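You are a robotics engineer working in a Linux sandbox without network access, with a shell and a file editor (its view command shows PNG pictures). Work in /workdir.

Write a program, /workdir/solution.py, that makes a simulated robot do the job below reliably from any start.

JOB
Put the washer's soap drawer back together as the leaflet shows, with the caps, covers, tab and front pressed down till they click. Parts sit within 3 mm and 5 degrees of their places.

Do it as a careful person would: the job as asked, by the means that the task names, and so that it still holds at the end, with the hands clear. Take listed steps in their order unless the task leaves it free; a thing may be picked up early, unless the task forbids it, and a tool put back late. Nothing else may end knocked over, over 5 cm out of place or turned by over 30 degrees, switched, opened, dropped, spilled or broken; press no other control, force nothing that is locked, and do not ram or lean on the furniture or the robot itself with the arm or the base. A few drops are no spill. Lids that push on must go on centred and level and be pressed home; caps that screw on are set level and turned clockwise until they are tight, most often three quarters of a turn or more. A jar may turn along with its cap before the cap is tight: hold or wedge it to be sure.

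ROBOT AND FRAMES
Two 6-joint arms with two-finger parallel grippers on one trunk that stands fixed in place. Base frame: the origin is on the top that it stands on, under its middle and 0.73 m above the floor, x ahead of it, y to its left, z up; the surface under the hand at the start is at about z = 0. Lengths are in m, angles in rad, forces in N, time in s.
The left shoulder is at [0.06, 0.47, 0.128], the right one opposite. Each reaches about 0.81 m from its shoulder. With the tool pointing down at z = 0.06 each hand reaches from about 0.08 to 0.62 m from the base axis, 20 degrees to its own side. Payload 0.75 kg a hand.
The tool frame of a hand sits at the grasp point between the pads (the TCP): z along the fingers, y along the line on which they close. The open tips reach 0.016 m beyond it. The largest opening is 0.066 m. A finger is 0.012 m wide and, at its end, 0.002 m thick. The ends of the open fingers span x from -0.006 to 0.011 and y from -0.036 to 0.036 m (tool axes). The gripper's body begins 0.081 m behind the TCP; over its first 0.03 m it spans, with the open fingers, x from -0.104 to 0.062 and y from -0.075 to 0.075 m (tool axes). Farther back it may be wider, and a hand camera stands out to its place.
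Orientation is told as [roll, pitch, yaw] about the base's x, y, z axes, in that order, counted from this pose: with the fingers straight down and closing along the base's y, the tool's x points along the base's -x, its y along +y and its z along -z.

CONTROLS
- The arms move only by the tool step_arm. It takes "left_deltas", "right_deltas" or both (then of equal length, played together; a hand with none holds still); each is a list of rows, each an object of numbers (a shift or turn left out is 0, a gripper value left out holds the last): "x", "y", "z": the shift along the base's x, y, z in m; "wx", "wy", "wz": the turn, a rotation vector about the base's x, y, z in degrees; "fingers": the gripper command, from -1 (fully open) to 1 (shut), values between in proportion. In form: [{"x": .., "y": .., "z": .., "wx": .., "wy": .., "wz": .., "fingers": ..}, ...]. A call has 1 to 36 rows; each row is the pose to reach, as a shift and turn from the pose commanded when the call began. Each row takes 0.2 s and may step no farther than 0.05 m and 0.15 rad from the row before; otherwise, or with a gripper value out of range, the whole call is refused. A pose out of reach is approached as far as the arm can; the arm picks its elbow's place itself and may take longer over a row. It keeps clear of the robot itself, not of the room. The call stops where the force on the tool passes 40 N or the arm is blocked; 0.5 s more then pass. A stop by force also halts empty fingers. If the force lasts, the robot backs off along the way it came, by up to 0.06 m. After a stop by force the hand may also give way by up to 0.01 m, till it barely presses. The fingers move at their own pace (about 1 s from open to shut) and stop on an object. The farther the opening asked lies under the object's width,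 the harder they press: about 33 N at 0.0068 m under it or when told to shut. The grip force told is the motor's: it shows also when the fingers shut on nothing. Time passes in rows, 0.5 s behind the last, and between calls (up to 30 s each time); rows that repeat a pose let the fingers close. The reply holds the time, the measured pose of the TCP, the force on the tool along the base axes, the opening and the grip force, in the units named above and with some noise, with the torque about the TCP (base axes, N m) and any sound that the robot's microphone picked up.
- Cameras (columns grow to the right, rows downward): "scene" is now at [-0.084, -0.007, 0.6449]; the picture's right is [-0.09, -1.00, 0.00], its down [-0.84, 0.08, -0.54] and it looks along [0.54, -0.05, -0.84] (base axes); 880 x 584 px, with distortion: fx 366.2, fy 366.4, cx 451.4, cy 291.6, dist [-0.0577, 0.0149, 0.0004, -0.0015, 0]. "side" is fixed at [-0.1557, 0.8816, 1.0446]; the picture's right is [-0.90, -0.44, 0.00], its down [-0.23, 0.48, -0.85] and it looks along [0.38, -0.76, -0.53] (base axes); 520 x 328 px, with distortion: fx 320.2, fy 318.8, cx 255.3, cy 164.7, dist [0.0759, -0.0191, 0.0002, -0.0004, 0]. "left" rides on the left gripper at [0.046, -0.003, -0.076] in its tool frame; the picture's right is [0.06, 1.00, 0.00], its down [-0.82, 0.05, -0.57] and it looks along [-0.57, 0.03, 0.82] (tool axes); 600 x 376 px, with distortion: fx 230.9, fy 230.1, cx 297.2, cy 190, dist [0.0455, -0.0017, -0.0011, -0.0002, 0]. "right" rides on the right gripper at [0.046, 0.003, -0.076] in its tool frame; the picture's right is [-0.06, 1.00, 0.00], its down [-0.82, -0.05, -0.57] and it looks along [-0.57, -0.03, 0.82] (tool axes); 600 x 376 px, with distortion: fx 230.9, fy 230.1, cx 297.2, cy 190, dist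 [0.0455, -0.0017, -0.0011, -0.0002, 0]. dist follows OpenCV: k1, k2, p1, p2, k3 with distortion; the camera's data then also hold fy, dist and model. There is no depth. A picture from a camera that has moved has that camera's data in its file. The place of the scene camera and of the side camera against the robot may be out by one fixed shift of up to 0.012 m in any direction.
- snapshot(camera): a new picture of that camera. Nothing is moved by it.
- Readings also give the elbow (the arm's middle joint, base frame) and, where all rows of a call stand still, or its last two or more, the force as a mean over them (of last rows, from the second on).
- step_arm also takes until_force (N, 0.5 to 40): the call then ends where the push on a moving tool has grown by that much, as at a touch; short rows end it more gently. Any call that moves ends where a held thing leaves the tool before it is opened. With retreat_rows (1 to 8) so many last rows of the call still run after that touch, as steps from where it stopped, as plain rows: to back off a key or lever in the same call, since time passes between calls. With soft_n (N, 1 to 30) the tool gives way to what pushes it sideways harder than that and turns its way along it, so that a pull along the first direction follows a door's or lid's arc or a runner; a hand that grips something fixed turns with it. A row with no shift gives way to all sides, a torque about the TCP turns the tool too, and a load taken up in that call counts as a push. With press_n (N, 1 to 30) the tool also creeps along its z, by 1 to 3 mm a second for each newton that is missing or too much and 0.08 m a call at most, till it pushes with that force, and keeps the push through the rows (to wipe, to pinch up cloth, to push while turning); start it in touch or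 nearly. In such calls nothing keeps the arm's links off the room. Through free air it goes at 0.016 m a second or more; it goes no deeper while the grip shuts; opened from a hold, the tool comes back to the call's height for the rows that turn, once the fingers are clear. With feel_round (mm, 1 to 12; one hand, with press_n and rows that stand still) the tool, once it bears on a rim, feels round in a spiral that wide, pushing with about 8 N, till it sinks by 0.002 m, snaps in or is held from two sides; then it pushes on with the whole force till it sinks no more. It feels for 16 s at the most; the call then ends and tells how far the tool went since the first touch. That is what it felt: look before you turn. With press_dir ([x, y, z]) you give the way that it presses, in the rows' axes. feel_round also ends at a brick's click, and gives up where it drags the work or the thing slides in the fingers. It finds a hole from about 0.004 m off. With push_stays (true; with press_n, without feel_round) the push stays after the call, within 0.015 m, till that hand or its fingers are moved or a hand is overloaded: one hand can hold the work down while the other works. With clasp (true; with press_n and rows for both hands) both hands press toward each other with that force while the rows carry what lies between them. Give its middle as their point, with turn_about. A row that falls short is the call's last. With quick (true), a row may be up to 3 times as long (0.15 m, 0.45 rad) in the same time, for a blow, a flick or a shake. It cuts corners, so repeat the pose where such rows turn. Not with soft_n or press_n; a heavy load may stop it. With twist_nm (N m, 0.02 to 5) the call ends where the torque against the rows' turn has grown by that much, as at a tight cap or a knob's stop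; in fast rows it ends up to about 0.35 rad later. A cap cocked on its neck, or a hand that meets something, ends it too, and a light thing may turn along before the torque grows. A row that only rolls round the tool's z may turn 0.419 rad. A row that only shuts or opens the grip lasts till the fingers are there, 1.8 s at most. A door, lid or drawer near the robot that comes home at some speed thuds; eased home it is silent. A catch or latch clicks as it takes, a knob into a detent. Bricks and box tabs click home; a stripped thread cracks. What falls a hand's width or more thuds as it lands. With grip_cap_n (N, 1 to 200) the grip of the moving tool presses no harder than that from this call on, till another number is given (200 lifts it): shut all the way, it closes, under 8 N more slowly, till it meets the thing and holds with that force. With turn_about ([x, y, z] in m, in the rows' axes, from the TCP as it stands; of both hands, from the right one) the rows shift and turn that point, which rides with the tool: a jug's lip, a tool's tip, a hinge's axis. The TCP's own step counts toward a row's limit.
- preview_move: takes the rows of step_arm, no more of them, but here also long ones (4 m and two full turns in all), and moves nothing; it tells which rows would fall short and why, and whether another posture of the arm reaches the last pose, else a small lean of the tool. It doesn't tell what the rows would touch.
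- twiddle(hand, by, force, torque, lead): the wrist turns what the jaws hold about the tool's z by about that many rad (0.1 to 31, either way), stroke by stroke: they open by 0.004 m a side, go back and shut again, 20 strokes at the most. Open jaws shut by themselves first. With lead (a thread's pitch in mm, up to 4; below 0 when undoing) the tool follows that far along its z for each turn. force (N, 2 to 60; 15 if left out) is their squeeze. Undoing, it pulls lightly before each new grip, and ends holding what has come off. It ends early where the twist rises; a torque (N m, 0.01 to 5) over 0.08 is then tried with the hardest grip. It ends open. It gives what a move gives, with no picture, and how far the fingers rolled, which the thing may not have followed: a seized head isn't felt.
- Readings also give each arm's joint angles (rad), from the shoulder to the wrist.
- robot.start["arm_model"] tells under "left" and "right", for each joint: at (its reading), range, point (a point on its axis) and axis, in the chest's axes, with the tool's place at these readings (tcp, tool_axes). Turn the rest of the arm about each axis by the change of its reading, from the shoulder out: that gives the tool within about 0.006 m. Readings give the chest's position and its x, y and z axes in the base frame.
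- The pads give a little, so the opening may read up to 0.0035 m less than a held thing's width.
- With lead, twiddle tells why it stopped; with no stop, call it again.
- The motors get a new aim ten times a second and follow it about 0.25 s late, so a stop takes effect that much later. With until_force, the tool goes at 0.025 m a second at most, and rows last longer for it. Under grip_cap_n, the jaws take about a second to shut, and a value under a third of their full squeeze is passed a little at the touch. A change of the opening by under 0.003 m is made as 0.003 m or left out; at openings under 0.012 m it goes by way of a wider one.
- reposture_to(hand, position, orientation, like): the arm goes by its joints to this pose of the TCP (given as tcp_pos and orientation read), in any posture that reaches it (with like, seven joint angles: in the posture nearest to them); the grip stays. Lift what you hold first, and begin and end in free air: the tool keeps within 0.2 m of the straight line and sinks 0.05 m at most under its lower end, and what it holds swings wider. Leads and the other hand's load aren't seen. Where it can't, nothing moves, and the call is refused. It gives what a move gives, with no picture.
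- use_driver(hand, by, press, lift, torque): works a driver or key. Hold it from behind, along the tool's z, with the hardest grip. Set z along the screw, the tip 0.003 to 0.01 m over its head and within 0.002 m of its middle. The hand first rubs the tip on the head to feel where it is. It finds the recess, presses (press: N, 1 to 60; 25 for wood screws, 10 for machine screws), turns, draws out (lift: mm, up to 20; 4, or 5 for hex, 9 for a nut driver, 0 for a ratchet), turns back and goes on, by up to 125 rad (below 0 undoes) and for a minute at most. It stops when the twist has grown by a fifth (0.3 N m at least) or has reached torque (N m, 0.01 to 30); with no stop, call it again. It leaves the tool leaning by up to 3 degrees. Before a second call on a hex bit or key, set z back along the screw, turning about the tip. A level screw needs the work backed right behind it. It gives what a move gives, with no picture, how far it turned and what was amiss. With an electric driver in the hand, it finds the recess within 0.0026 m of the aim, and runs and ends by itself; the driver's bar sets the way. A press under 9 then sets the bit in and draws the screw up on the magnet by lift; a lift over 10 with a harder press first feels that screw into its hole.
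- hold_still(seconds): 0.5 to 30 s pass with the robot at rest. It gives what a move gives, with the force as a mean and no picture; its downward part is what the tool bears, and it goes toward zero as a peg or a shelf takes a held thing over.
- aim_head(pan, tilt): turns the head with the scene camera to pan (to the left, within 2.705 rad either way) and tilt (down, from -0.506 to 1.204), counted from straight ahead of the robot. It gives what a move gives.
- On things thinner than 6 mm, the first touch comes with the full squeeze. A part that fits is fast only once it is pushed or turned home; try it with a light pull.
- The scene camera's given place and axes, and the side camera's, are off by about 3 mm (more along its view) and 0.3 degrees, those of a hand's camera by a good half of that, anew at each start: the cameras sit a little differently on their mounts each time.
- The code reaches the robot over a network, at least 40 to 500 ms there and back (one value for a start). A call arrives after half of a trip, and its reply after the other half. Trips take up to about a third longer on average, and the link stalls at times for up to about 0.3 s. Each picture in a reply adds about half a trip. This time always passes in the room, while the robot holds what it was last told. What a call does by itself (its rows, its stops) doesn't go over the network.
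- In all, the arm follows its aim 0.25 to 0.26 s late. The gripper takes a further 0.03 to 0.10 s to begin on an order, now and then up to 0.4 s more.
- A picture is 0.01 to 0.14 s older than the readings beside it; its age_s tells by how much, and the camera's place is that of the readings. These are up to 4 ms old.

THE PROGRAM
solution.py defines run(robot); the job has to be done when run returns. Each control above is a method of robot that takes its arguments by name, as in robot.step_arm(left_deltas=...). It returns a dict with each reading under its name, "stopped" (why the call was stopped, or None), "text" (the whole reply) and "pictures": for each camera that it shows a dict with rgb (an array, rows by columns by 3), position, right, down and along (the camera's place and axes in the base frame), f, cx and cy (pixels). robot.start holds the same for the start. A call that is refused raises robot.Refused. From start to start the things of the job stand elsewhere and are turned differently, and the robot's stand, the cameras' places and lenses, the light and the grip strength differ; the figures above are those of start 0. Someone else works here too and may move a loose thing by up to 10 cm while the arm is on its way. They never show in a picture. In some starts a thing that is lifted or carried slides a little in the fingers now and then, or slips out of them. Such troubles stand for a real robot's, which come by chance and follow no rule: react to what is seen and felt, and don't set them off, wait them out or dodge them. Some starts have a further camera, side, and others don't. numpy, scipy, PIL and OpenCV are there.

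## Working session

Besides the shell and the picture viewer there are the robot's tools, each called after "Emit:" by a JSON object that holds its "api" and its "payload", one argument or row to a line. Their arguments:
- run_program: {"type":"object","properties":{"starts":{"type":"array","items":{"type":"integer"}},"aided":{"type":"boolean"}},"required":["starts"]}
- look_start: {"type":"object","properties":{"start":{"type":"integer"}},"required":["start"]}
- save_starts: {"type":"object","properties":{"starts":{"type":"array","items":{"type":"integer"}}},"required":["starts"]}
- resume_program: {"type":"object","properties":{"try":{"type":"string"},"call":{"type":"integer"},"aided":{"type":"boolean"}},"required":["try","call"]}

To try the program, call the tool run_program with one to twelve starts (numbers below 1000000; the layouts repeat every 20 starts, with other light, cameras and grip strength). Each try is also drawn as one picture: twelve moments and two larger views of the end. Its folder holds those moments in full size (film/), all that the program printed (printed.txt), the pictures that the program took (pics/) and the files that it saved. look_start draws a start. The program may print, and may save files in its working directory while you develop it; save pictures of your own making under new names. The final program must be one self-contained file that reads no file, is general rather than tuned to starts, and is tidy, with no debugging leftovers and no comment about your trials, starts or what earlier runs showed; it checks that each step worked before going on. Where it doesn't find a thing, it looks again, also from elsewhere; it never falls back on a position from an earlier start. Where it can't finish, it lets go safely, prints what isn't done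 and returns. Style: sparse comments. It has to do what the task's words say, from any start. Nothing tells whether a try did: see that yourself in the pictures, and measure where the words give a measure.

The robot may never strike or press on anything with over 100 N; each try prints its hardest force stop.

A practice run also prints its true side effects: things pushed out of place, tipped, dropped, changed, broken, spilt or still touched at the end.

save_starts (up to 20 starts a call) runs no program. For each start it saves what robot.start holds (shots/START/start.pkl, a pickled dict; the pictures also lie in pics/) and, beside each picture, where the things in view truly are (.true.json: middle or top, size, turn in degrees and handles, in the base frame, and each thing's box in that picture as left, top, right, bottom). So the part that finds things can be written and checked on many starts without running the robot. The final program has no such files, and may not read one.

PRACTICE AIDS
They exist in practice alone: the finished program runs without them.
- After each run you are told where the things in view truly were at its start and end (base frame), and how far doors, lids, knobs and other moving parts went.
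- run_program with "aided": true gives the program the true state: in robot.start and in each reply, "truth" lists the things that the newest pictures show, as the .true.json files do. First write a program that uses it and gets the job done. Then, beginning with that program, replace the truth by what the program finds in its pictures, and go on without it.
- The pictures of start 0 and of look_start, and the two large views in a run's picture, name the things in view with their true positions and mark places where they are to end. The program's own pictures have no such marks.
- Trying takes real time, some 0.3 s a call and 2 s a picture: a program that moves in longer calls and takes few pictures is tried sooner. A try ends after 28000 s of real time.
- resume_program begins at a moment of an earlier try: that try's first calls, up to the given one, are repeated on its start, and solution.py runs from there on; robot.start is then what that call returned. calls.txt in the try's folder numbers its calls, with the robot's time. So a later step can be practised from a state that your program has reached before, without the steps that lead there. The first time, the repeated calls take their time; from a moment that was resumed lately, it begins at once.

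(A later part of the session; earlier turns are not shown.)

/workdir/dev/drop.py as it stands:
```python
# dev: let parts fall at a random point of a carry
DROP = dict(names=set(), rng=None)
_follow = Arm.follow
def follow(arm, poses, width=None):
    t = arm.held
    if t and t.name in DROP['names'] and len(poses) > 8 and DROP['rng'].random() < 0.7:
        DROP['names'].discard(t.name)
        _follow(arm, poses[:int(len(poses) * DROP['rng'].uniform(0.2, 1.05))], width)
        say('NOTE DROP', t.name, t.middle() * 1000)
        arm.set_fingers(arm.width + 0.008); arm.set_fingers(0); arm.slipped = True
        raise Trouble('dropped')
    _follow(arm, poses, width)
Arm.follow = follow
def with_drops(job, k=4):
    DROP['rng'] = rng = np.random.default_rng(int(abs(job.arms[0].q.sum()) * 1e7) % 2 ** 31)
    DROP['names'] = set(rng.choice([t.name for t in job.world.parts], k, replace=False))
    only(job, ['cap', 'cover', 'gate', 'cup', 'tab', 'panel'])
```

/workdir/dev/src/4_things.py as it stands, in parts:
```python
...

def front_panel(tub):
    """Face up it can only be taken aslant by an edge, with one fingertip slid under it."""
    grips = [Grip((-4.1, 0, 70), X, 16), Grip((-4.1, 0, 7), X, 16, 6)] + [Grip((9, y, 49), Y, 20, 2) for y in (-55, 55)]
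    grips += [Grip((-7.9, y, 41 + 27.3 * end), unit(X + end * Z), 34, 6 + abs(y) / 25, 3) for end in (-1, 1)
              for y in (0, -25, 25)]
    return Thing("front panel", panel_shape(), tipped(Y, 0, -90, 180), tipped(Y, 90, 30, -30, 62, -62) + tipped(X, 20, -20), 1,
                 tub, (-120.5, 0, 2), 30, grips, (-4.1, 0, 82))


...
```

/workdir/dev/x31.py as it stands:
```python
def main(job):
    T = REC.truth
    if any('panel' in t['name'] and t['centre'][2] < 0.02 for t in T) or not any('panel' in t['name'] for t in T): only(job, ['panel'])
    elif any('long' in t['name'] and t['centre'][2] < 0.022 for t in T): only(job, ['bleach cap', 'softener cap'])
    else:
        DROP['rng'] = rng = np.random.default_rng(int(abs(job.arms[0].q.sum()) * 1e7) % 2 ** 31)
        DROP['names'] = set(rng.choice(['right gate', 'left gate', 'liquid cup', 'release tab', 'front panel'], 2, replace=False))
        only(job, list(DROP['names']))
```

Emit:
{"api": "run_program", "payload": {
  "starts": [60,80,44,53,41,42,43,45,46,47,49,51],
  "aided": true
}}

```text
start 60: the program ran to its end; ended at 700 s after 201 calls; force stops 0; side effects: none; picture: runs/016_start60/film.png
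truly, at the start (base frame, m): soap drawer tub middle [0.375, -0.065, 0.029], turned -90.0 degrees; flow gate middle [0.393, -0.38, 0.044], turned -90.0 degrees; flow gate middle [0.346, -0.38, 0.044], turned -90.0 degrees; liquid soap cup middle [0.325, -0.265, 0.045], turned -90.0 degrees; long siphon cap middle [0.287, 0.251, 0.029], turned -88.0 degrees; bleach cover middle [0.429, 0.263, 0.021], turned -80.0 degrees; long siphon cap middle [0.289, 0.191, 0.029], turned -88.0 degrees; softener cover middle [0.403, 0.147, 0.021], turned -88.0 degrees; short siphon cap middle [0.291, 0.131, 0.026], turned -88.0 degrees; release tab middle [0.288, -0.38, 0.024], turned -90.0 degrees; drawer front panel middle [0.539, -0.375, 0.013], turned -91.0 degrees; small drying mat middle [0.367, 0.194, 0.004], turned -88.0 degrees; ribbed drying mat middle [0.37, -0.325, 0.012], turned -90.0 degrees; soap drawer leaflet middle [0.616, -0.023, 0.133], turned -93.0 degrees
truly, at the end (base frame, m): soap drawer tub middle [0.378, -0.064, 0.029], turned -90.0 degrees; flow gate middle [0.393, -0.383, 0.044], turned -90.0 degrees; flow gate middle [0.34, -0.381, 0.044], turned -90.0 degrees; liquid soap cup middle [0.279, -0.254, 0.045], turned -91.0 degrees; long siphon cap middle [0.287, 0.251, 0.029], turned -88.0 degrees; bleach cover middle [0.429, 0.263, 0.021], turned -80.0 degrees; long siphon cap middle [0.289, 0.191, 0.029], turned -88.0 degrees; softener cover middle [0.403, 0.147, 0.021], turned -88.0 degrees; short siphon cap middle [0.291, 0.131, 0.026], turned -88.0 degrees; release tab middle [0.283, -0.381, 0.024], turned -90.0 degrees; drawer front panel middle [0.258, -0.065, 0.043], turned -89.0 degrees; ribbed drying mat middle [0.364, -0.327, 0.012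], turned -90.0 degrees; small drying mat middle [0.367, 0.194, 0.004], turned -88.0 degrees

start 80: the program ran to its end; ended at 235 s after 41 calls; force stops 0; side effects: none; picture: runs/016_start80/film.png
truly, at the start (base frame, m): soap drawer tub middle [0.375, -0.065, 0.029], turned -90.0 degrees; flow gate middle [0.393, -0.38, 0.044], turned -90.0 degrees; flow gate middle [0.346, -0.38, 0.044], turned -90.0 degrees; liquid soap cup middle [0.325, -0.265, 0.045], turned -90.0 degrees; long siphon cap middle [0.287, 0.251, 0.029], turned -88.0 degrees; bleach cover middle [0.429, 0.263, 0.021], turned -80.0 degrees; long siphon cap middle [0.289, 0.191, 0.029], turned -88.0 degrees; softener cover middle [0.403, 0.147, 0.021], turned -88.0 degrees; short siphon cap middle [0.291, 0.131, 0.026], turned -88.0 degrees; release tab middle [0.288, -0.38, 0.024], turned -90.0 degrees; drawer front panel middle [0.539, -0.375, 0.013], turned -91.0 degrees; ribbed drying mat middle [0.37, -0.325, 0.012], turned -90.0 degrees; small drying mat middle [0.367, 0.194, 0.004], turned -88.0 degrees; soap drawer leaflet middle [0.616, -0.023, 0.133], turned -93.0 degrees
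truly, at the end (base frame, m): soap drawer tub middle [0.375, -0.065, 0.029], turned -90.0 degrees; flow gate middle [0.393, -0.38, 0.044], turned -90.0 degrees; flow gate middle [0.346, -0.38, 0.044], turned -90.0 degrees; liquid soap cup middle [0.325, -0.265, 0.045], turned -90.0 degrees; long siphon cap middle [0.287, 0.251, 0.029], turned -88.0 degrees; bleach cover middle [0.429, 0.263, 0.021], turned -80.0 degrees; long siphon cap middle [0.289, 0.191, 0.029], turned -88.0 degrees; softener cover middle [0.403, 0.147, 0.021], turned -88.0 degrees; short siphon cap middle [0.291, 0.131, 0.026], turned -88.0 degrees; release tab middle [0.288, -0.38, 0.024], turned -90.0 degrees; drawer front panel middle [0.539, -0.375, 0.013], turned -91.0 degrees; ribbed drying mat middle [0.37, -0.325, 0.012], turned -90.0 degrees; small drying mat middle [0.367, 0.194, 0.004], turned -88.0 degrees
GAVE UP front panel

start 44: the program ran to its end; ended at 346 s after 167 calls; force stops 0; side effects: none; picture: runs/016_start44/film.png
truly, at the start (base frame, m): soap drawer tub middle [0.375, -0.065, 0.029], turned -90.0 degrees; flow gate middle [0.393, -0.38, 0.044], turned -90.0 degrees; flow gate middle [0.346, -0.38, 0.044], turned -90.0 degrees; liquid soap cup middle [0.325, -0.265, 0.045], turned -90.0 degrees; long siphon cap middle [0.301, 0.234, 0.018], turned -16.0 degrees; bleach cover middle [0.405, 0.233, 0.021], turned -90.0 degrees; long siphon cap middle [0.292, 0.185, 0.029], turned -90.0 degrees; softener cover middle [0.405, 0.137, 0.021], turned -90.0 degrees; short siphon cap middle [0.292, 0.125, 0.026], turned -90.0 degrees; release tab middle [0.288, -0.38, 0.024], turned -90.0 degrees; drawer front panel middle [0.455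, -0.325, 0.049], turned -90.0 degrees; small drying mat middle [0.37, 0.185, 0.004], turned -90.0 degrees; ribbed drying mat middle [0.37, -0.325, 0.012], turned -90.0 degrees; soap drawer leaflet middle [0.627, -0.089, 0.133], turned -87.0 degrees
truly, at the end (base frame, m): soap drawer tub middle [0.377, -0.067, 0.029], turned -90.0 degrees; flow gate middle [0.393, -0.38, 0.044], turned -90.0 degrees; flow gate middle [0.346, -0.38, 0.044], turned -90.0 degrees; liquid soap cup middle [0.325, -0.265, 0.045], turned -90.0 degrees; long siphon cap middle [0.378, -0.128, 0.027], turned -23.0 degrees; bleach cover middle [0.405, 0.233, 0.021], turned -90.0 degrees; long siphon cap middle [0.348, -0.067, 0.027], turned -132.0 degrees; softener cover middle [0.405, 0.137, 0.021], turned -90.0 degrees; short siphon cap middle [0.292, 0.125, 0.026], turned -90.0 degrees; release tab middle [0.288, -0.38, 0.024], turned -90.0 degrees; drawer front panel middle [0.455, -0.325, 0.049], turned -90.0 degrees; ribbed drying mat middle [0.37, -0.325, 0.012], turned -90.0 degrees; small drying mat middle [0.37, 0.185, 0.004], turned -90.0 degrees

start 53: the program ran to its end; ended at 353 s after 153 calls; force stops 0; side effects: none; picture: runs/016_start53/film.png
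truly, at the start (base frame, m): soap drawer tub middle [0.375, -0.065, 0.029], turned -90.0 degrees; flow gate middle [0.393, -0.38, 0.044], turned -90.0 degrees; flow gate middle [0.346, -0.38, 0.044], turned -90.0 degrees; liquid soap cup middle [0.325, -0.265, 0.045], turned -90.0 degrees; long siphon cap middle [0.285, 0.265, 0.018], turned -153.0 degrees; bleach cover middle [0.405, 0.233, 0.021], turned -90.0 degrees; long siphon cap middle [0.292, 0.185, 0.029], turned -90.0 degrees; softener cover middle [0.405, 0.137, 0.021], turned -90.0 degrees; short siphon cap middle [0.292, 0.125, 0.026], turned -90.0 degrees; release tab middle [0.288, -0.38, 0.024], turned -90.0 degrees; drawer front panel middle [0.454, -0.325, 0.049], turned -90.0 degrees; small drying mat middle [0.37, 0.185, 0.004], turned -90.0 degrees; ribbed drying mat middle [0.37, -0.325, 0.012], turned -90.0 degrees; soap drawer leaflet middle [0.62, -0.025, 0.133], turned -93.0 degrees
truly, at the end (base frame, m): soap drawer tub middle [0.379, -0.07, 0.029], turned -90.0 degrees; flow gate middle [0.393, -0.38, 0.044], turned -90.0 degrees; flow gate middle [0.346, -0.38, 0.044], turned -90.0 degrees; liquid soap cup middle [0.325, -0.265, 0.045], turned -90.0 degrees; long siphon cap middle [0.38, -0.13, 0.027], turned -55.0 degrees; bleach cover middle [0.405, 0.233, 0.021], turned -90.0 degrees; long siphon cap middle [0.349, -0.07, 0.027], turned -131.0 degrees; softener cover middle [0.405, 0.137, 0.021], turned -90.0 degrees; short siphon cap middle [0.292, 0.125, 0.026], turned -90.0 degrees; release tab middle [0.288, -0.38, 0.024], turned -90.0 degrees; drawer front panel middle [0.454, -0.325, 0.049], turned -90.0 degrees; ribbed drying mat middle [0.37, -0.325, 0.012], turned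 -90.0 degrees; small drying mat middle [0.37, 0.185, 0.004], turned -90.0 degrees

start 41: the program ran to its end; ended at 1559 s after 280 calls; force stops 0; side effects: none; picture: runs/016_start41/film.png
truly, at the start (base frame, m): soap drawer tub middle [0.375, -0.065, 0.029], turned -90.0 degrees; flow gate middle [0.395, -0.368, 0.044], turned -81.0 degrees; flow gate middle [0.348, -0.375, 0.044], turned -81.0 degrees; liquid soap cup middle [0.31, -0.265, 0.045], turned -81.0 degrees; long siphon cap middle [0.292, 0.245, 0.029], turned -90.0 degrees; bleach cover middle [0.405, 0.233, 0.021], turned -90.0 degrees; long siphon cap middle [0.292, 0.185, 0.029], turned -90.0 degrees; softener cover middle [0.405, 0.137, 0.021], turned -90.0 degrees; short siphon cap middle [0.292, 0.125, 0.026], turned -90.0 degrees; release tab middle [0.291, -0.384, 0.024], turned -81.0 degrees; drawer front panel middle [0.447, -0.305, 0.049], turned -81.0 degrees; ribbed drying mat middle [0.364, -0.317, 0.012], turned -81.0 degrees; small drying mat middle [0.37, 0.185, 0.004], turned -90.0 degrees; soap drawer leaflet middle [0.618, -0.099, 0.133], turned -93.0 degrees
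truly, at the end (base frame, m): soap drawer tub middle [0.376, -0.065, 0.029], turned -90.0 degrees; flow gate middle [0.382, -0.372, 0.044], turned -82.0 degrees; flow gate middle [0.457, -0.125, 0.04], turned 90.0 degrees; liquid soap cup middle [0.362, -0.283, 0.045], turned -81.0 degrees; long siphon cap middle [0.292, 0.245, 0.029], turned -90.0 degrees; bleach cover middle [0.405, 0.233, 0.021], turned -90.0 degrees; long siphon cap middle [0.292, 0.185, 0.029], turned -90.0 degrees; softener cover middle [0.405, 0.137, 0.021], turned -90.0 degrees; short siphon cap middle [0.292, 0.125, 0.026], turned -90.0 degrees; release tab middle [0.278, -0.386, 0.024], turned -82.0 degrees; drawer front panel middle [0.256, -0.065, 0.043], turned -90.0 degrees; ribbed drying mat middle [0.352, -0.321, 0.012], turned -82.0 degrees; small drying mat middle [0.37, 0.185, 0.004], turned -90.0 degrees

start 42: the program ran to its end; ended at 1484 s after 366 calls; force stops 0; side effects: none; picture: runs/016_start42/film.png
truly, at the start (base frame, m): soap drawer tub middle [0.375, -0.065, 0.029], turned -90.0 degrees; flow gate middle [0.393, -0.38, 0.044], turned -90.0 degrees; flow gate middle [0.346, -0.38, 0.044], turned -90.0 degrees; liquid soap cup middle [0.325, -0.265, 0.045], turned -90.0 degrees; long siphon cap middle [0.292, 0.245, 0.029], turned -90.0 degrees; bleach cover middle [0.405, 0.233, 0.021], turned -90.0 degrees; long siphon cap middle [0.292, 0.185, 0.029], turned -90.0 degrees; softener cover middle [0.405, 0.137, 0.021], turned -90.0 degrees; short siphon cap middle [0.292, 0.125, 0.026], turned -90.0 degrees; release tab middle [0.288, -0.38, 0.024], turned -90.0 degrees; drawer front panel middle [0.454, -0.325, 0.049],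 turned -90.0 degrees; small drying mat middle [0.37, 0.185, 0.004], turned -90.0 degrees; ribbed drying mat middle [0.37, -0.325, 0.012], turned -90.0 degrees; soap drawer leaflet middle [0.619, -0.005, 0.133], turned -94.0 degrees
truly, at the end (base frame, m): soap drawer tub middle [0.374, -0.067, 0.029], turned -90.0 degrees; flow gate middle [0.385, -0.382, 0.044], turned -90.0 degrees; flow gate middle [0.338, -0.382, 0.044], turned -90.0 degrees; liquid soap cup middle [0.318, -0.267, 0.045], turned -91.0 degrees; long siphon cap middle [0.292, 0.245, 0.029], turned -90.0 degrees; bleach cover middle [0.405, 0.233, 0.021], turned -90.0 degrees; long siphon cap middle [0.292, 0.185, 0.029], turned -90.0 degrees; softener cover middle [0.405, 0.137, 0.021], turned -90.0 degrees; short siphon cap middle [0.292, 0.125, 0.026], turned -90.0 degrees; release tab middle [0.442, -0.067, 0.055], turned 90.0 degrees; drawer front panel middle [0.165, -0.067, 0.013], turned -92.0 degrees; ribbed drying mat middle [0.362, -0.327, 0.012], turned -90.0 degrees; small drying mat middle [0.37, 0.185, 0.004], turned -90.0 degrees
GAVE UP front panel

start 43: the program ran to its end; ended at 337 s after 129 calls; force stops 0; side effects: none; picture: runs/016_start43/film.png
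truly, at the start (base frame, m): soap drawer tub middle [0.375, -0.065, 0.029], turned -90.0 degrees; flow gate middle [0.394, -0.38, 0.044], turned -91.0 degrees; flow gate middle [0.347, -0.379, 0.044], turned -91.0 degrees; liquid soap cup middle [0.327, -0.264, 0.045], turned -91.0 degrees; long siphon cap middle [0.287, 0.238, 0.029], turned -88.0 degrees; bleach cover middle [0.4, 0.231, 0.021], turned -88.0 degrees; long siphon cap middle [0.289, 0.178, 0.029], turned -88.0 degrees; softener cover middle [0.404, 0.135, 0.021], turned -88.0 degrees; short siphon cap middle [0.292, 0.118, 0.026], turned -88.0 degrees; release tab middle [0.289, -0.379, 0.024], turned -91.0 degrees; drawer front panel middle [0.456, -0.325, 0.049], turned -91.0 degrees; small drying mat middle [0.367, 0.181, 0.004], turned -88.0 degrees; ribbed drying mat middle [0.371, -0.325, 0.012], turned -91.0 degrees; soap drawer leaflet middle [0.629, -0.081, 0.133], turned -93.0 degrees
truly, at the end (base frame, m): soap drawer tub middle [0.376, -0.068, 0.029], turned -91.0 degrees; flow gate middle [0.435, -0.009, 0.04], turned -91.0 degrees; flow gate middle [0.341, -0.382, 0.044], turned -91.0 degrees; liquid soap cup middle [0.322, -0.267, 0.045], turned -91.0 degrees; long siphon cap middle [0.287, 0.238, 0.029], turned -88.0 degrees; bleach cover middle [0.4, 0.231, 0.021], turned -88.0 degrees; long siphon cap middle [0.289, 0.178, 0.029], turned -88.0 degrees; softener cover middle [0.404, 0.135, 0.021], turned -88.0 degrees; short siphon cap middle [0.292, 0.118, 0.026], turned -88.0 degrees; release tab middle [0.444, -0.07, 0.055], turned -91.0 degrees; drawer front panel middle [0.45, -0.329, 0.049], turned -91.0 degrees; ribbed drying mat middle [0.366, -0.327, 0.012],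 turned -91.0 degrees; small drying mat middle [0.367, 0.181, 0.004], turned -88.0 degrees

start 45: the program ran to its end; ended at 2222 s after 448 calls; force stops 0; side effects: none; picture: runs/016_start45/film.png
truly, at the start (base frame, m): soap drawer tub middle [0.325, -0.065, 0.029], turned -90.0 degrees; flow gate middle [0.345, -0.369, 0.044], turned -83.0 degrees; flow gate middle [0.298, -0.374, 0.044], turned -83.0 degrees; liquid soap cup middle [0.263, -0.263, 0.045], turned -83.0 degrees; long siphon cap middle [0.242, 0.246, 0.029], turned -92.0 degrees; bleach cover middle [0.354, 0.231, 0.021], turned -92.0 degrees; long siphon cap middle [0.24, 0.186, 0.029], turned -92.0 degrees; softener cover middle [0.352, 0.135, 0.021], turned -92.0 degrees; short siphon cap middle [0.238, 0.126, 0.026], turned -92.0 degrees; release tab middle [0.24, -0.381, 0.024], turned -83.0 degrees; drawer front panel middle [0.426, -0.328, 0.049], turned -84.0 degrees; small drying mat middle [0.318, 0.184, 0.004], turned -92.0 degrees; ribbed drying mat middle [0.315, -0.317, 0.012], turned -83.0 degrees; soap drawer leaflet middle [0.571, -0.095, 0.133], turned -87.0 degrees
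truly, at the end (base frame, m): soap drawer tub middle [0.343, -0.177, 0.029], turned -63.0 degrees; flow gate middle [0.385, -0.459, 0.044], turned -81.0 degrees; flow gate middle [0.339, -0.466, 0.044], turned -81.0 degrees; liquid soap cup middle [0.331, -0.261, 0.078], turned -63.0 degrees; long siphon cap middle [0.242, 0.246, 0.029], turned -91.0 degrees; bleach cover middle [0.354, 0.231, 0.021], turned -91.0 degrees; long siphon cap middle [0.24, 0.186, 0.029], turned -91.0 degrees; softener cover middle [0.352, 0.135, 0.021], turned -91.0 degrees; short siphon cap middle [0.238, 0.126, 0.026], turned -91.0 degrees; release tab middle [0.283, -0.475, 0.024], turned -81.0 degrees; drawer front panel middle [0.173, -0.016, 0.041], turned -91.0 degrees; ribbed drying mat middle [0.355, -0.408, 0.012], turned -81.0 degrees; small drying mat middle [0.318, 0.184, 0.004], turned -91.0 degrees
GAVE UP liquid cup
GAVE UP front panel

start 46: the program ran to its end; ended at 1339 s after 267 calls; force stops 0; side effects: none; picture: runs/016_start46/film.png
truly, at the start (base frame, m): soap drawer tub middle [0.375, -0.065, 0.029], turned -90.0 degrees; flow gate middle [0.398, -0.375, 0.044], turned -86.0 degrees; flow gate middle [0.351, -0.378, 0.044], turned -86.0 degrees; liquid soap cup middle [0.323, -0.265, 0.045], turned -86.0 degrees; long siphon cap middle [0.29, 0.241, 0.029], turned -92.0 degrees; bleach cover middle [0.402, 0.226, 0.021], turned -92.0 degrees; long siphon cap middle [0.288, 0.181, 0.029], turned -92.0 degrees; softener cover middle [0.4, 0.13, 0.021], turned -92.0 degrees; short siphon cap middle [0.286, 0.121, 0.026], turned -92.0 degrees; release tab middle [0.293, -0.382, 0.024], turned -86.0 degrees; drawer front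 panel middle [0.456, -0.316, 0.049], turned -86.0 degrees; small drying mat middle [0.366, 0.179, 0.004], turned -92.0 degrees; ribbed drying mat middle [0.371, -0.322, 0.012], turned -86.0 degrees; soap drawer leaflet middle [0.636, -0.083, 0.133], turned -91.0 degrees
truly, at the end (base frame, m): soap drawer tub middle [0.376, -0.064, 0.029], turned -90.0 degrees; flow gate middle [0.387, -0.378, 0.044], turned -87.0 degrees; flow gate middle [0.345, -0.38, 0.044], turned -87.0 degrees; liquid soap cup middle [0.312, -0.263, 0.045], turned -88.0 degrees; long siphon cap middle [0.29, 0.241, 0.029], turned -92.0 degrees; bleach cover middle [0.402, 0.226, 0.021], turned -92.0 degrees; long siphon cap middle [0.288, 0.181, 0.029], turned -92.0 degrees; softener cover middle [0.4, 0.13, 0.021], turned -92.0 degrees; short siphon cap middle [0.286, 0.121, 0.026], turned -92.0 degrees; release tab middle [0.444, -0.063, 0.055], turned 90.0 degrees; drawer front panel middle [0.408, -0.188, 0.051], turned -78.0 degrees; ribbed drying mat middle [0.361, -0.324, 0.012], turned -87.0 degrees; small drying mat middle [0.366, 0.179, 0.004], turned -92.0 degrees
GAVE UP front panel

start 47: the program ran to its end; ended at 328 s after 100 calls; force stops 0; side effects: none; picture: runs/016_start47/film.png
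truly, at the start (base frame, m): soap drawer tub middle [0.375, -0.065, 0.029], turned -90.0 degrees; flow gate middle [0.393, -0.38, 0.044], turned -90.0 degrees; flow gate middle [0.346, -0.38, 0.044], turned -90.0 degrees; liquid soap cup middle [0.325, -0.265, 0.045], turned -90.0 degrees; long siphon cap middle [0.292, 0.245, 0.029], turned -90.0 degrees; bleach cover middle [0.405, 0.233, 0.021], turned -90.0 degrees; long siphon cap middle [0.292, 0.185, 0.029], turned -90.0 degrees; softener cover middle [0.405, 0.137, 0.021], turned -90.0 degrees; short siphon cap middle [0.292, 0.125, 0.026], turned -90.0 degrees; release tab middle [0.288, -0.38, 0.024], turned -90.0 degrees; drawer front panel middle [0.454, -0.325, 0.049], turned -90.0 degrees; small drying mat middle [0.37, 0.185, 0.004], turned -90.0 degrees; ribbed drying mat middle [0.37, -0.325, 0.012], turned -90.0 degrees; soap drawer leaflet middle [0.618, -0.081, 0.133], turned -91.0 degrees
truly, at the end (base frame, m): soap drawer tub middle [0.375, -0.065, 0.029], turned -90.0 degrees; flow gate middle [0.437, -0.008, 0.075], turned -102.0 degrees; flow gate middle [0.336, -0.381, 0.044], turned -91.0 degrees; liquid soap cup middle [0.317, -0.266, 0.045], turned -91.0 degrees; long siphon cap middle [0.292, 0.245, 0.029], turned -90.0 degrees; bleach cover middle [0.405, 0.233, 0.021], turned -90.0 degrees; long siphon cap middle [0.292, 0.185, 0.029], turned -90.0 degrees; softener cover middle [0.405, 0.137, 0.021], turned -90.0 degrees; short siphon cap middle [0.292, 0.125, 0.026], turned -90.0 degrees; release tab middle [0.279, -0.38, 0.024], turned -91.0 degrees; drawer front panel middle [0.255, -0.065, 0.043], turned -90.0 degrees; ribbed drying mat middle [0.361, -0.327, 0.012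], turned -91.0 degrees; small drying mat middle [0.37, 0.185, 0.004], turned -90.0 degrees
GAVE UP left gate

start 49: the program ran to its end; ended at 568 s after 266 calls; force stops 0; side effects: none; picture: runs/016_start49/film.png
truly, at the start (base frame, m): soap drawer tub middle [0.375, -0.065, 0.029], turned -90.0 degrees; flow gate middle [0.393, -0.38, 0.044], turned -90.0 degrees; flow gate middle [0.346, -0.38, 0.044], turned -90.0 degrees; liquid soap cup middle [0.325, -0.265, 0.045], turned -90.0 degrees; long siphon cap middle [0.286, 0.239, 0.029], turned -90.0 degrees; bleach cover middle [0.399, 0.226, 0.021], turned -90.0 degrees; long siphon cap middle [0.286, 0.179, 0.029], turned -90.0 degrees; softener cover middle [0.399, 0.13, 0.021], turned -90.0 degrees; short siphon cap middle [0.285, 0.119, 0.026], turned -90.0 degrees; release tab middle [0.288, -0.38, 0.024], turned -90.0 degrees; drawer front panel middle [0.454, -0.325, 0.049], turned -90.0 degrees; small drying mat middle [0.364, 0.178, 0.004], turned -90.0 degrees; ribbed drying mat middle [0.37, -0.325, 0.012], turned -90.0 degrees; soap drawer leaflet middle [0.617, -0.008, 0.133], turned -91.0 degrees
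truly, at the end (base frame, m): soap drawer tub middle [0.319, -0.071, 0.029], turned -91.0 degrees; flow gate middle [0.399, -0.133, 0.04], turned 89.0 degrees; flow gate middle [0.334, -0.382, 0.044], turned -92.0 degrees; liquid soap cup middle [0.317, -0.264, 0.045], turned -92.0 degrees; long siphon cap middle [0.286, 0.239, 0.029], turned -90.0 degrees; bleach cover middle [0.399, 0.226, 0.021], turned -90.0 degrees; long siphon cap middle [0.286, 0.179, 0.029], turned -90.0 degrees; softener cover middle [0.399, 0.13, 0.021], turned -90.0 degrees; short siphon cap middle [0.285, 0.119, 0.026], turned -90.0 degrees; release tab middle [0.387, -0.073, 0.055], turned 89.0 degrees; drawer front panel middle [0.444, -0.331, 0.049], turned -92.0 degrees; ribbed drying mat middle [0.36, -0.328, 0.012], turned -92.0 degrees; small drying mat middle [0.364, 0.178, 0.004], turned -90.0 degrees

start 51: the program ran to its end; ended at 524 s after 214 calls; force stops 0; side effects: none; picture: runs/016_start51/film.png
truly, at the start (base frame, m): soap drawer tub middle [0.375, -0.065, 0.029], turned -90.0 degrees; flow gate middle [0.391, -0.367, 0.044], turned -86.0 degrees; flow gate middle [0.345, -0.371, 0.044], turned -86.0 degrees; liquid soap cup middle [0.315, -0.258, 0.045], turned -86.0 degrees; long siphon cap middle [0.292, 0.245, 0.029], turned -90.0 degrees; bleach cover middle [0.405, 0.233, 0.021], turned -90.0 degrees; long siphon cap middle [0.292, 0.185, 0.029], turned -90.0 degrees; softener cover middle [0.405, 0.137, 0.021], turned -90.0 degrees; short siphon cap middle [0.292, 0.125, 0.026], turned -90.0 degrees; release tab middle [0.287, -0.375, 0.024], turned -86.0 degrees; drawer front panel middle [0.449, -0.308, 0.049],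 turned -86.0 degrees; small drying mat middle [0.37, 0.185, 0.004], turned -90.0 degrees; ribbed drying mat middle [0.364, -0.314, 0.012], turned -86.0 degrees; soap drawer leaflet middle [0.625, -0.027, 0.133], turned -87.0 degrees
truly, at the end (base frame, m): soap drawer tub middle [0.376, -0.065, 0.029], turned -90.0 degrees; flow gate middle [0.39, -0.375, 0.044], turned -86.0 degrees; flow gate middle [0.434, -0.004, 0.04], turned -90.0 degrees; liquid soap cup middle [0.311, -0.259, 0.045], turned -83.0 degrees; long siphon cap middle [0.292, 0.245, 0.029], turned -90.0 degrees; bleach cover middle [0.405, 0.233, 0.021], turned -90.0 degrees; long siphon cap middle [0.292, 0.185, 0.029], turned -90.0 degrees; softener cover middle [0.405, 0.137, 0.021], turned -90.0 degrees; short siphon cap middle [0.292, 0.125, 0.026], turned -90.0 degrees; release tab middle [0.474, -0.07, 0.058], turned -90.0 degrees; drawer front panel middle [0.442, -0.313, 0.049], turned -86.0 degrees; ribbed drying mat middle [0.358, -0.319, 0.012], turned -86.0 degrees; small drying mat middle [0.37, 0.185, 0.004], turned -90.0 degrees
GAVE UP release tab
```

```bash
cd /workdir
python3 dev/sumry.py 016 80,60,42,45,46,47,51,41,49 | sed 's/from where it is to its[ a-z]*//g; s/the front panel/panel/g; s/front_panel/panel/g; s/the right hand/R/g; s/the left hand/L/g' | cut -c1-1700
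```

```text
== 016_start41 1559s 30:right_gate:Rs | 31:NOTE DROP right gate [ 361.7 -337.1  134.8] | 33:! dropped | 48:right_gate:Rt | 67:right_gate:Rs(32) | 68:thud, stopped in row 8 (right hand): the held thing left the tool;  | 68:! R was stopped on its way | 84:right_gate:Rs(47) | 126:panel:Rs | 127:NOTE DROP front panel [256.6 -63.9 109.2] | 129:! dropped | 135:! panel is not where it was seen**** | 172:! panel is gone | 180:! panel is not where it was seen** | 197:nofind:right*** | 212:! panel is not where it was seen* | 229:! panel is gone | 237:! panel is not where it was seen | 249:! panel is gone* | 273:PRESS front panel | 277:snap | 280:END cpu 1242.514060836
== 016_start42 1484s 30:release_tab:Rs | 31:NOTE DROP release tab [439.8 -61.1  82.2] | 33:! dropped | 49:release_tab:Rs | 64:! the release tab did not go in | 66:release_tab:Rs | 80:! the release tab did not go in | 82:release_tab:Rt | 91:! R finds no way | 96:right hand OOR: row 34 (row 34: joint 5 at its end (1 is at the shoulder);  | 96:! R was stopped on its way | 100:! R finds no way**** | 122:! the release tab is not where it was seen | 139:! R was stopped on its way | 159:release_tab:Rs | 183:snap | 204:panel:Rs | 205:NOTE DROP front panel [246.7 -63.  119.3] | 207:! dropped | 211:nofind:right**** | 229:! panel is not where it was seen**************** | 365:GAVE UP front panel | 366:END cpu 713.687579391
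== 016_start45 2222s 29:stopped in row 7 (right hand): the held thing left the tool;  | 29:! the liquid cup has slipped out | 42:liquid_cup:Rs | 43:NOTE DROP liquid cup [271.2 -86.6 117.6] | 45:! dropped | 47:nofind:scene | 49:nofind:right* | 53:nofind:scene | 55:nofind:right* | 59:nofind:scene | 65:! the liquid cup is not where it was seen | 68:nofind:scene | 70:nofind:left* | 78:! the liquid cup is not where it was seen | 82:nofind:left* | 90:! the liquid cup is not where it was seen************ | 176:! the hand missed the liquid cup | 177:GAVE UP liquid cup | 189:panel:Rs | 190:NOTE DROP front panel [ 417.3 -333.2  123. ] | 192:! dropped | 197:! R was stopped on its way****** | 288:! panel is not where it was seen | 306:panel:Rt | 326:panel:Lt | 344:panel:Lt(27)* | 384:panel:Ls | 394:! the tub had been moved | 396:panel:Ls | 406:nofind:scene | 406:! the tub had been moved | 408:panel:Lt | 430:panel:Rs | 438:nofind:scene | 438:! the tub had been moved | 439:GAVE UP front panel | 448:END cpu 1285.390565175
== 016_start46 1339s 30:release_tab:Rs | 31:NOTE DROP release tab [ 284.4 -382.3  117.4] | 33:! dropped | 43:! R was stopped on its way** | 81:release_tab:Rt(53) | 97:release_tab:Lt(32) | 117:release_tab:Rs | 138:snap | 159:panel:Rs | 160:NOTE DROP front panel [ 358.3 -205.4  140.6] | 162:! dropped | 168:! panel is not where it was seen**************** | 266:GAVE UP front panel | 267:END cpu 1000.566496668
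== 016_start47 328s 31:left_gate:Rs(25) | 32:NOTE DROP left gate [429.1  -2.6 111.4] | 34:! dropped | 38:! no hand can bring the left gate | 38:MAKE_ROOM left gate | 42:! no hand can bring the left gate | 42:MAKE_ROOM left gate | 46:! no hand can bring the left gate | 46:MAKE_ROOM left gate | 50:! no hand can bring the left gate | 50:MAKE_ROOM left gate | 54:! no hand can bring the left gate | 54:MAKE_ROOM left gate | 58:! no hand can bring the left gate | 58:MAKE_ROOM left gate | 58:GAVE UP left gate | 73:panel:Rs | 94:snap | 100:END cpu 93.813316782
== 016_start49 568s 31:right_gate:Rs | 32:NOTE DROP right gate [ 396.3 -174.8  116. ] | 34:! dropped | 49:right_gate:Rr | 71:right_gate:Lr(41) | 94:right_gate:Ls(48) | 133:release_tab:Rs | 134:NOTE DROP release tab [ 292.3 -362.1  102.6] | 136:! dropped | 149:release_tab:Rr | 167:! L was stopped on its way | 186:release_tab:Lt(48) | 206:release_tab:Rt | 224:release_tab:Rt(32) | 240:release_tab:Rs | 260:snap | 266:END cpu 62.398506129
== 016_start51 524s 30:left_gate:Rs(24) | 31:NOTE DROP left gate [ 338.1 -346.   138.7] | 33:! dropped | 40:! R was stopped on its way* | 69:left_gate:Rt | 87:left_gate:Ls(32) | 133:release_tab:Rs | 134:NOTE DROP release tab [442.5 -56.6  83.9] | 136:! dropped | 140:nofind:right**** | 156:! no hand can bring the release tab | 156:MAKE_ROOM release tab | 163:! the release tab is not where it was seen | 169:! no hand can bring the release tab | 169:MAKE_ROOM release tab | 173:nofind:right*** | 185:! no hand can bring the release tab | 185:MAKE_ROOM release tab | 189:nofind:right* | 197:! the release tab is not where it was seen | 203:! no hand can bring the release tab | 203:MAKE_ROOM release tab | 207:nofind:right* | 213:! no hand can bring the release tab | 213:MAKE_ROOM release tab | 213:GAVE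 UP release tab | 214:END cpu 96.71285971
== 016_start60 700s 26:! R was stopped on its way***** | 121:panel:Rs | 132:! R was stopped on its way | 134:panel:Rs | 144:! R was stopped on its way | 146:panel:Rt | 168:panel:Ls(17) | 173:! panel has slid in the fingers | 175:panel:Ls(16) | 194:snap | 201:END cpu 361.427198464
== 016_start80 235s 20:! no hand can bring panel | 20:MAKE_ROOM front panel | 24:! no hand can bring panel | 24:MAKE_ROOM front panel | 28:! no hand can bring panel | 28:MAKE_ROOM front panel | 32:! no hand can bring panel | 32:MAKE_ROOM front panel | 36:! no hand can bring panel | 36:MAKE_ROOM front panel | 40:! no hand can bring panel | 40:MAKE_ROOM front panel | 40:GAVE UP front panel | 41:END cpu 180.640591742
```

```bash
cd /workdir; sl(){ awk -F'[][ ]' -v b=$2 -v c=$3 '$2>=b && $2<=c' runs/016_start$1/debug.txt | grep -E "$4" | cut -c1-175 | head -$5; echo; }; sl 80 4 24 "panel" 8; sl 60 18 62 "panel|TROUBLE|slide|settle" 30; sl 42 207 250 "panel" 22; sl 46 162 182 panel 12
```

```text
[4 8s]   track scene front panel ok 278/0.94/75 278/0.95/76  at [ 544.3 -383.    11.9] up -0.02 yaw 6 err [ 5.3 -8.  -1.1]
[4 8s]   find ok scene front panel 278/0.94/56/-0.0 278/0.93/54/-0.0 278/0.93/53/-0.0 278/0.92/49/-0.0 cpu 54
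[18 78s] INSPECT front panel
[20 80s]   track right front panel ok 243/0.74/53 243/0.78/56  at [ 540.9 -377.9   11.1] up -0.03 yaw -0 err [ 1.9 -2.9 -1.9]
[20 80s]   find ok right front panel 243/0.83/23/-0.0 287/0.51/3/1.0 282/0.52/3/1.0 287/0.51/3/1.0 cpu 72
[20 80s] TROUBLE no hand can bring the front panel from where it is to its place
[20 80s] MAKE_ROOM front panel
[22 101s]   track scene front panel ok 278/0.95/76 278/0.95/76  at [ 545.8 -383.7    9.2] up -0.02 yaw 5 err [ 6.8 -8.7 -3.8]

[18 76s] INSPECT front panel
[20 79s]   track right front panel ok 242/0.74/55 242/0.72/57  at [ 538.1 -375.2   11.3] up -0.06 yaw -0 err [-0.9 -0.2 -1.7]
[20 79s]   find ok right front panel 242/0.84/24/-0.0 304/0.59/7/1.0 304/0.57/6/1.0 287/0.52/4/1.0 cpu 74
[20 79s] PLAN front panel right table  cost 48 pick yaw 81 lean 45; goal yaw 143 lean 48 cpu 75
[22 103s]   track right front panel ok 212/0.99/50 210/0.99/50  at [ 538.5 -376.1   12. ] up -0.03 yaw -1 err [-0.5 -1.1 -1. ]
[22 103s] PICK front panel
[24 107s]     settle right 1 miss [-1.   0.6 -0. ] 0.2deg F [-0.8  0.8  0.8] w 40.1 tcp [ 488.4 -360.3   44.5]
[25 107s]   track right front panel ok 193/0.97/46 193/0.98/45  at [ 538.4 -376.3   12.8] up -0.03 yaw -1 err [-0.6 -1.3 -0.2]
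[26 109s]     slide right [ 15.2  -8.2 -16. ] F [-9.  -0.6 12.4] w 39.4 tcp [ 502.2 -364.8   33.8]
[26 109s] TROUBLE the right hand was stopped on its way
[28 112s]     slide right [-32.5  17.2  33.9] F [ 2.4  1.  -1.6] w 45.4 tcp [ 473.9 -354.6   56.3]
[30 118s]   track scene front panel ok 278/0.91/76 278/0.92/76  at [ 546.1 -381.9   10.1] up -0.02 yaw 5 err [ 3.1 -6.9 -2.9]
[30 118s]   find ok scene front panel 278/0.87/42/-0.0 38/0.89/6/1.0 278/0.60/6/1.0 70/0.57/1/1.0 cpu 80
[30 118s] INSPECT front panel
[32 125s]   track right front panel ok 241/0.79/55 241/0.73/57  at [ 542.9 -376.2   11.4] up -0.06 yaw -1 err [-0.1 -1.2 -1.6]
[32 125s]   find ok right front panel 241/0.86/27/-0.0 304/0.61/8/1.0 287/0.56/5/1.0 304/0.53/4/1.0 cpu 97
[32 125s] PLAN front panel right table  cost 45 pick yaw 87 lean 42; goal yaw 47 lean 45 cpu 97
[33 149s] TROUBLE the right hand was stopped on its way
[35 152s]     slide right [-32.8   2.7  37.6] F [ 1.8  1.4 -1.6] w 66.0 tcp [ 435.8 -386.   100. ]
[37 158s]   track scene front panel ok 278/0.93/77 278/0.93/77  at [ 548.6 -383.4    7.6] up -0.01 yaw 5 err [ 5.6 -8.4 -5.4]
[37 158s]   find ok scene front panel 278/0.92/53/-0.0 39/0.90/6/1.0 278/0.59/5/1.0 278/0.58/5/1.0 cpu 102
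[37 158s] INSPECT front panel
[39 164s]   track right front panel ok 241/0.76/57 241/0.76/57  at [ 544.9 -379.     4.7] up 0.03 yaw -2 err [ 1.9 -4.  -8.3]
[39 164s]   find ok right front panel 241/0.86/30/0.0 304/0.62/8/1.0 304/0.60/7/1.0 337/0.46/2/1.0 cpu 117
[39 164s] PLAN front panel right table  cost 46 pick yaw 83 lean 48; goal yaw 140 lean 46 cpu 117
[41 187s]   track right front panel ok 201/0.19/12 208/0.98/47 JUMP at [ 543.4 -374.9   10.9] up -0.01 yaw -1 err [ 0.4  0.1 -2.1]
[41 187s] PICK front panel
[42 189s] TROUBLE the right hand was stopped on its way
[44 192s]     slide right [-33.4  10.   35.8] F [ 3.1  0.1 -2.4] w 46.3 tcp [ 459.9 -352.    74.8]
[46 198s]   track scene front panel ok 278/0.93/76 278/0.92/76  at [ 547.8 -383.7    7.6] up -0.01 yaw 5 err [ 4.8 -8.7 -5.4]

[209 531s]   track scene front panel ok 222/0.73/48 224/0.72/48  at [ 550.7 -126.9   78.6] up 0.94 yaw -99 err [385.7 -59.9  65.6]
[209 531s]   find ok scene front panel 128/0.82/15/-1.0 224/0.75/15/0.9 278/0.71/14/0.9 224/0.70/13/0.9 cpu 168
[209 531s] INSPECT front panel
[211 565s]   find FAILED right front panel 234/0.61/7/0.9 239/0.63/7/1.0 192/0.60/5/1.0 227/0.53/3/0.9 cpu 182
[211 565s] INSPECT front panel
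[213 580s]   find FAILED right front panel 234/0.62/8/0.9 191/0.59/4/1.0 248/0.52/3/-1.0 255/0.49/3/0.9 cpu 196
[215 599s]   track scene front panel ok 278/0.71/58 278/0.71/60  at [378.2 -62.8 100.7] up 0.87 yaw -90 err [213.2   4.2  87.7]
[215 599s]   find ok scene front panel 278/0.71/15/0.9 227/0.72/13/0.9 222/0.72/13/0.9 226/0.69/12/0.9 cpu 239
[215 599s] INSPECT front panel
[217 633s]   find FAILED right front panel 210/0.84/27/0.9 245/0.66/9/0.9 230/0.65/8/1.0 248/0.61/7/0.9 cpu 256
[217 633s] INSPECT front panel
[219 655s]   find FAILED right front panel 231/0.59/6/0.4 230/0.57/5/0.4 224/0.58/5/0.4 215/0.59/4/1.0 cpu 275
[221 678s]   track scene front panel ok 278/0.70/58 278/0.72/60  at [379.4 -62.7 101. ] up 0.87 yaw -90 err [214.4   4.3  88. ]
[221 678s]   find ok scene front panel 278/0.72/15/0.9 226/0.74/15/0.9 278/0.71/15/0.9 388/0.64/14/1.0 cpu 318
[221 678s] INSPECT front panel
[223 712s]   find FAILED right front panel 211/0.83/25/0.9 244/0.68/10/0.9 278/0.61/8/0.8 235/0.61/7/0.9 cpu 336
[225 731s]   track scene front panel ok 319/0.89/78 319/0.89/78  at [169.5 -65.6  12.4] up -0.17 yaw 177 err [ 4.5  1.4 -0.6]
[225 731s]   find ok scene front panel 318/0.88/44/-0.2 310/0.84/35/0.1 310/0.84/35/0.1 170/0.89/30/0.9 cpu 367
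[225 731s] INSPECT front panel
[227 764s]   track right front panel ok 275/0.73/56 275/0.72/56  at [169.8 -66.2  12.9] up -0.21 yaw 178 err [ 4.8  0.8 -0.1]
[227 764s]   find ok right front panel 275/0.81/24/-0.2 259/0.59/6/0.9 219/0.59/6/0.9 239/0.60/5/0.9 cpu 383
[227 764s] PLAN front panel right table  cost 56 pick yaw -2 lean 46; goal yaw 90 lean 56 cpu 383

[164 372s]   track scene front panel ok 221/0.80/53 221/0.78/53  at [ 570.8 -205.3   78.1] up 0.95 yaw -104 err [162.8 -17.3  27.1]
[164 372s]   find ok scene front panel 219/0.77/18/0.9 189/0.77/16/0.9 278/0.68/12/0.8 278/0.64/9/0.9 cpu 96
[164 372s] INSPECT front panel
[166 405s]   track right front panel ok 96/0.97/30 98/0.97/30  at [ 493.6 -127.2  101.7] up 0.96 yaw 179 err [85.6 60.8 50.7]
[166 405s]   find ok right front panel 144/0.80/17/1.0 156/0.69/9/1.0 124/0.65/5/1.0 197/0.59/4/0.9 cpu 110
[166 405s] PLAN front panel right seat  cost 0 pick yaw 89 lean 16; goal yaw -89 lean 0 cpu 110
[168 424s]   track right front panel FAIL 182/0.29/13 180/0.53/32  at [ 493.6 -127.2  101.7] up 0.96 yaw 179 err [85.6 60.8 50.7]
[168 424s] TROUBLE the front panel is not where it was seen
[170 429s]   track scene front panel ok 221/0.79/53 221/0.80/53  at [ 570.7 -205.4   78.3] up 0.95 yaw -104 err [162.7 -17.4  27.3]
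[170 429s]   find ok scene front panel 219/0.81/22/0.9 196/0.71/11/0.9 230/0.66/8/1.0 249/0.61/6/1.0 cpu 143
[170 429s] INSPECT front panel
[172 463s]   track right front panel ok 97/0.97/30 97/0.97/30  at [ 493.6 -125.1  101.7] up 0.96 yaw 180 err [85.6 62.9 50.7]
```

```bash
cd /workdir; sl(){ awk -F'[][ ]' -v b=$2 -v c=$3 '$2>=b && $2<=c' runs/016_start$1/debug.txt | grep -E "$4" | cut -c1-175 | head -$5; echo; }; sl 42 228 243 "panel" 12; sl 42 80 104 "." 22; grep "track scene tub" runs/016_start49/debug.txt | cut -c1-120 | awk '{print $1,$(NF-7),$(NF-6),$(NF-5),$(NF-4)}' | tr '\n' ';'; echo; python3 dev/t32.py "016_start47:38:left gate" | cut -c1-110 | head -30
```

```text
[229 785s]   track right front panel FAIL 263/0.48/38 262/0.52/41  at [169.8 -66.2  12.9] up -0.21 yaw 178 err [ 4.8  0.8 -0.1]
[229 785s] TROUBLE the front panel is not where it was seen
[234 794s]   track scene front panel ok 318/0.92/76 318/0.92/76  at [168.2 -66.3  12.2] up -0.19 yaw 176 err [ 3.2  0.7 -0.8]
[234 794s]   find ok scene front panel 318/0.88/46/-0.2 182/0.57/3/1.0 145/0.57/3/1.0 88/0.58/2/1.0 cpu 388
[234 794s] INSPECT front panel
[236 802s]   track right front panel ok 272/0.73/55 272/0.72/55  at [170.1 -66.1  12.4] up -0.20 yaw 178 err [ 5.1  0.9 -0.6]
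[236 802s]   find ok right front panel 272/0.81/23/-0.2 226/0.58/5/0.9 304/0.55/4/1.0 304/0.54/4/1.0 cpu 404
[236 802s] PLAN front panel right table  cost 56 pick yaw 178 lean 46; goal yaw 0 lean 56 cpu 404
[239 830s]   track right front panel FAIL 179/0.32/16 192/0.57/28  at [170.1 -66.1  12.4] up -0.20 yaw 178 err [ 5.1  0.9 -0.6]
[239 830s] TROUBLE the front panel is not where it was seen

[80 188s]     slide right [ -0.  -0. -10.] F [-0.5 -0.4  8.5] w 43.7 seat [ 1.   0.5 12.1] [ 0.4 -0.6  0.1]
[80 188s] TROUBLE the release tab did not go in
[81 189s]     slide right [ 0.  0. 32.] F [-1.6 -1.4 -1.7] w 43.7 seat [-1.2 -1.9 30. ] [-0.4  0.2  0.4]
[82 189s]   track right release tab ok 58/0.55/10 58/0.59/10  seat [-1.3 -1.8 30. ] [-0.3  0.2  0.5] err [-3.5  2.9 -0. ]
[82 189s] PLAN release tab right table held cost 6 pick yaw 90 lean 5; goal yaw 44 lean 6 cpu 63
[82 189s] SET_DOWN release tab
[83 194s]     move left 17 miss [ 0.1 -0.7  2.8] 1.2deg F [-2.9 -0.1 -1.1] w 65.9 tcp [330.1 469.3 192.8]
[84 198s]     move right 13 miss [-0.6 -2.   0.2] 1.5deg F [-0.4  0.7  1.7] w 43.7 at [169.7 -16.8  44.2] up 1.00 yaw -45
[85 198s]   track right release tab ok 58/0.59/9 58/0.59/9  at [169.1 -16.7  44.2] up 1.00 yaw -44 err [-3.9  2.3  2.2]
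[86 200s]     move right 3 miss [-1.  -1.8 -1.6] 0.7deg F [-0.5 -3.1  0.8] w 43.7 at [169.2 -16.6  22.4] up 1.00 yaw -45
[87 201s]     slide right [-0. -0. -5.] F [ 0.3 -1.   0.5] w 43.7 at [170.  -14.4  18.6] up 1.00 yaw -45
[88 203s]     slide right [-0. -0. -5.] F [-0.7 -4.5 10. ] w 43.7 at [170.1 -14.2  18.3] up 1.00 yaw -45
[89 204s]     slide right [0.  0.  5.3] F [-0.5 -2.   0.7] w 43.7 tcp [171.3 -12.8  34.7]
[90 205s]     fingers right 56 -> 55.6
[91 207s]     slide right [-3.  -4.  44.7] F [ 0.   0.  -0.8] w 55.6 tcp [169.1 -20.2  65.4]
[91 207s] PLAN release tab right seat  cost 8 pick yaw 135 lean 8; goal yaw 180 lean 8 cpu 64
[91 207s] TROUBLE the right hand finds no way
[91 207s] OVERVIEW
[92 214s]     move right 19 miss [ 1.3 -1.6  1.5] 0.4deg F [-2.1 -0.1 -1.2] w 55.6 tcp [ 331.3 -471.6  191.5]
[93 214s]   track scene tub ok 1728/0.89/438 1728/0.89/438  [371.3 -64.4  29.1] err [-1.7  2.6  0.1]
[93 214s]   track scene leaflet ok 155/0.93/43 155/0.92/43  [595.7  -1.7 133. ] 
[93 214s]   track scene bleach cap ok 55/0.98/14 55/0.98/14  at [291.9 188.8  24.9] up 1.00 yaw 22 err [-0.1  3.8 -4.1]

[4 -63. 29. ] err;[12 -64.6 29. ] err;[12 -70.3 29. ] err;[20 -68.1 29. ] err;[36 -68. 29. ] err;[59 -68.4 29. ] err;[82 -68.8 29. ] err;[123 -68.7 29. ] err;[138 -68.7 29. ] err;[158 -68.6 29. ] err;[171 -68.7 29. ] err;
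016_start47:38:left gate
   [ 0.  0. 42.] [0. 1. 0.] left tub 20
   [ 0.  0. 42.] [0. 1. 0.] left tub,softener cover 4
   no hand can bring the left gate from where it is to its place
```

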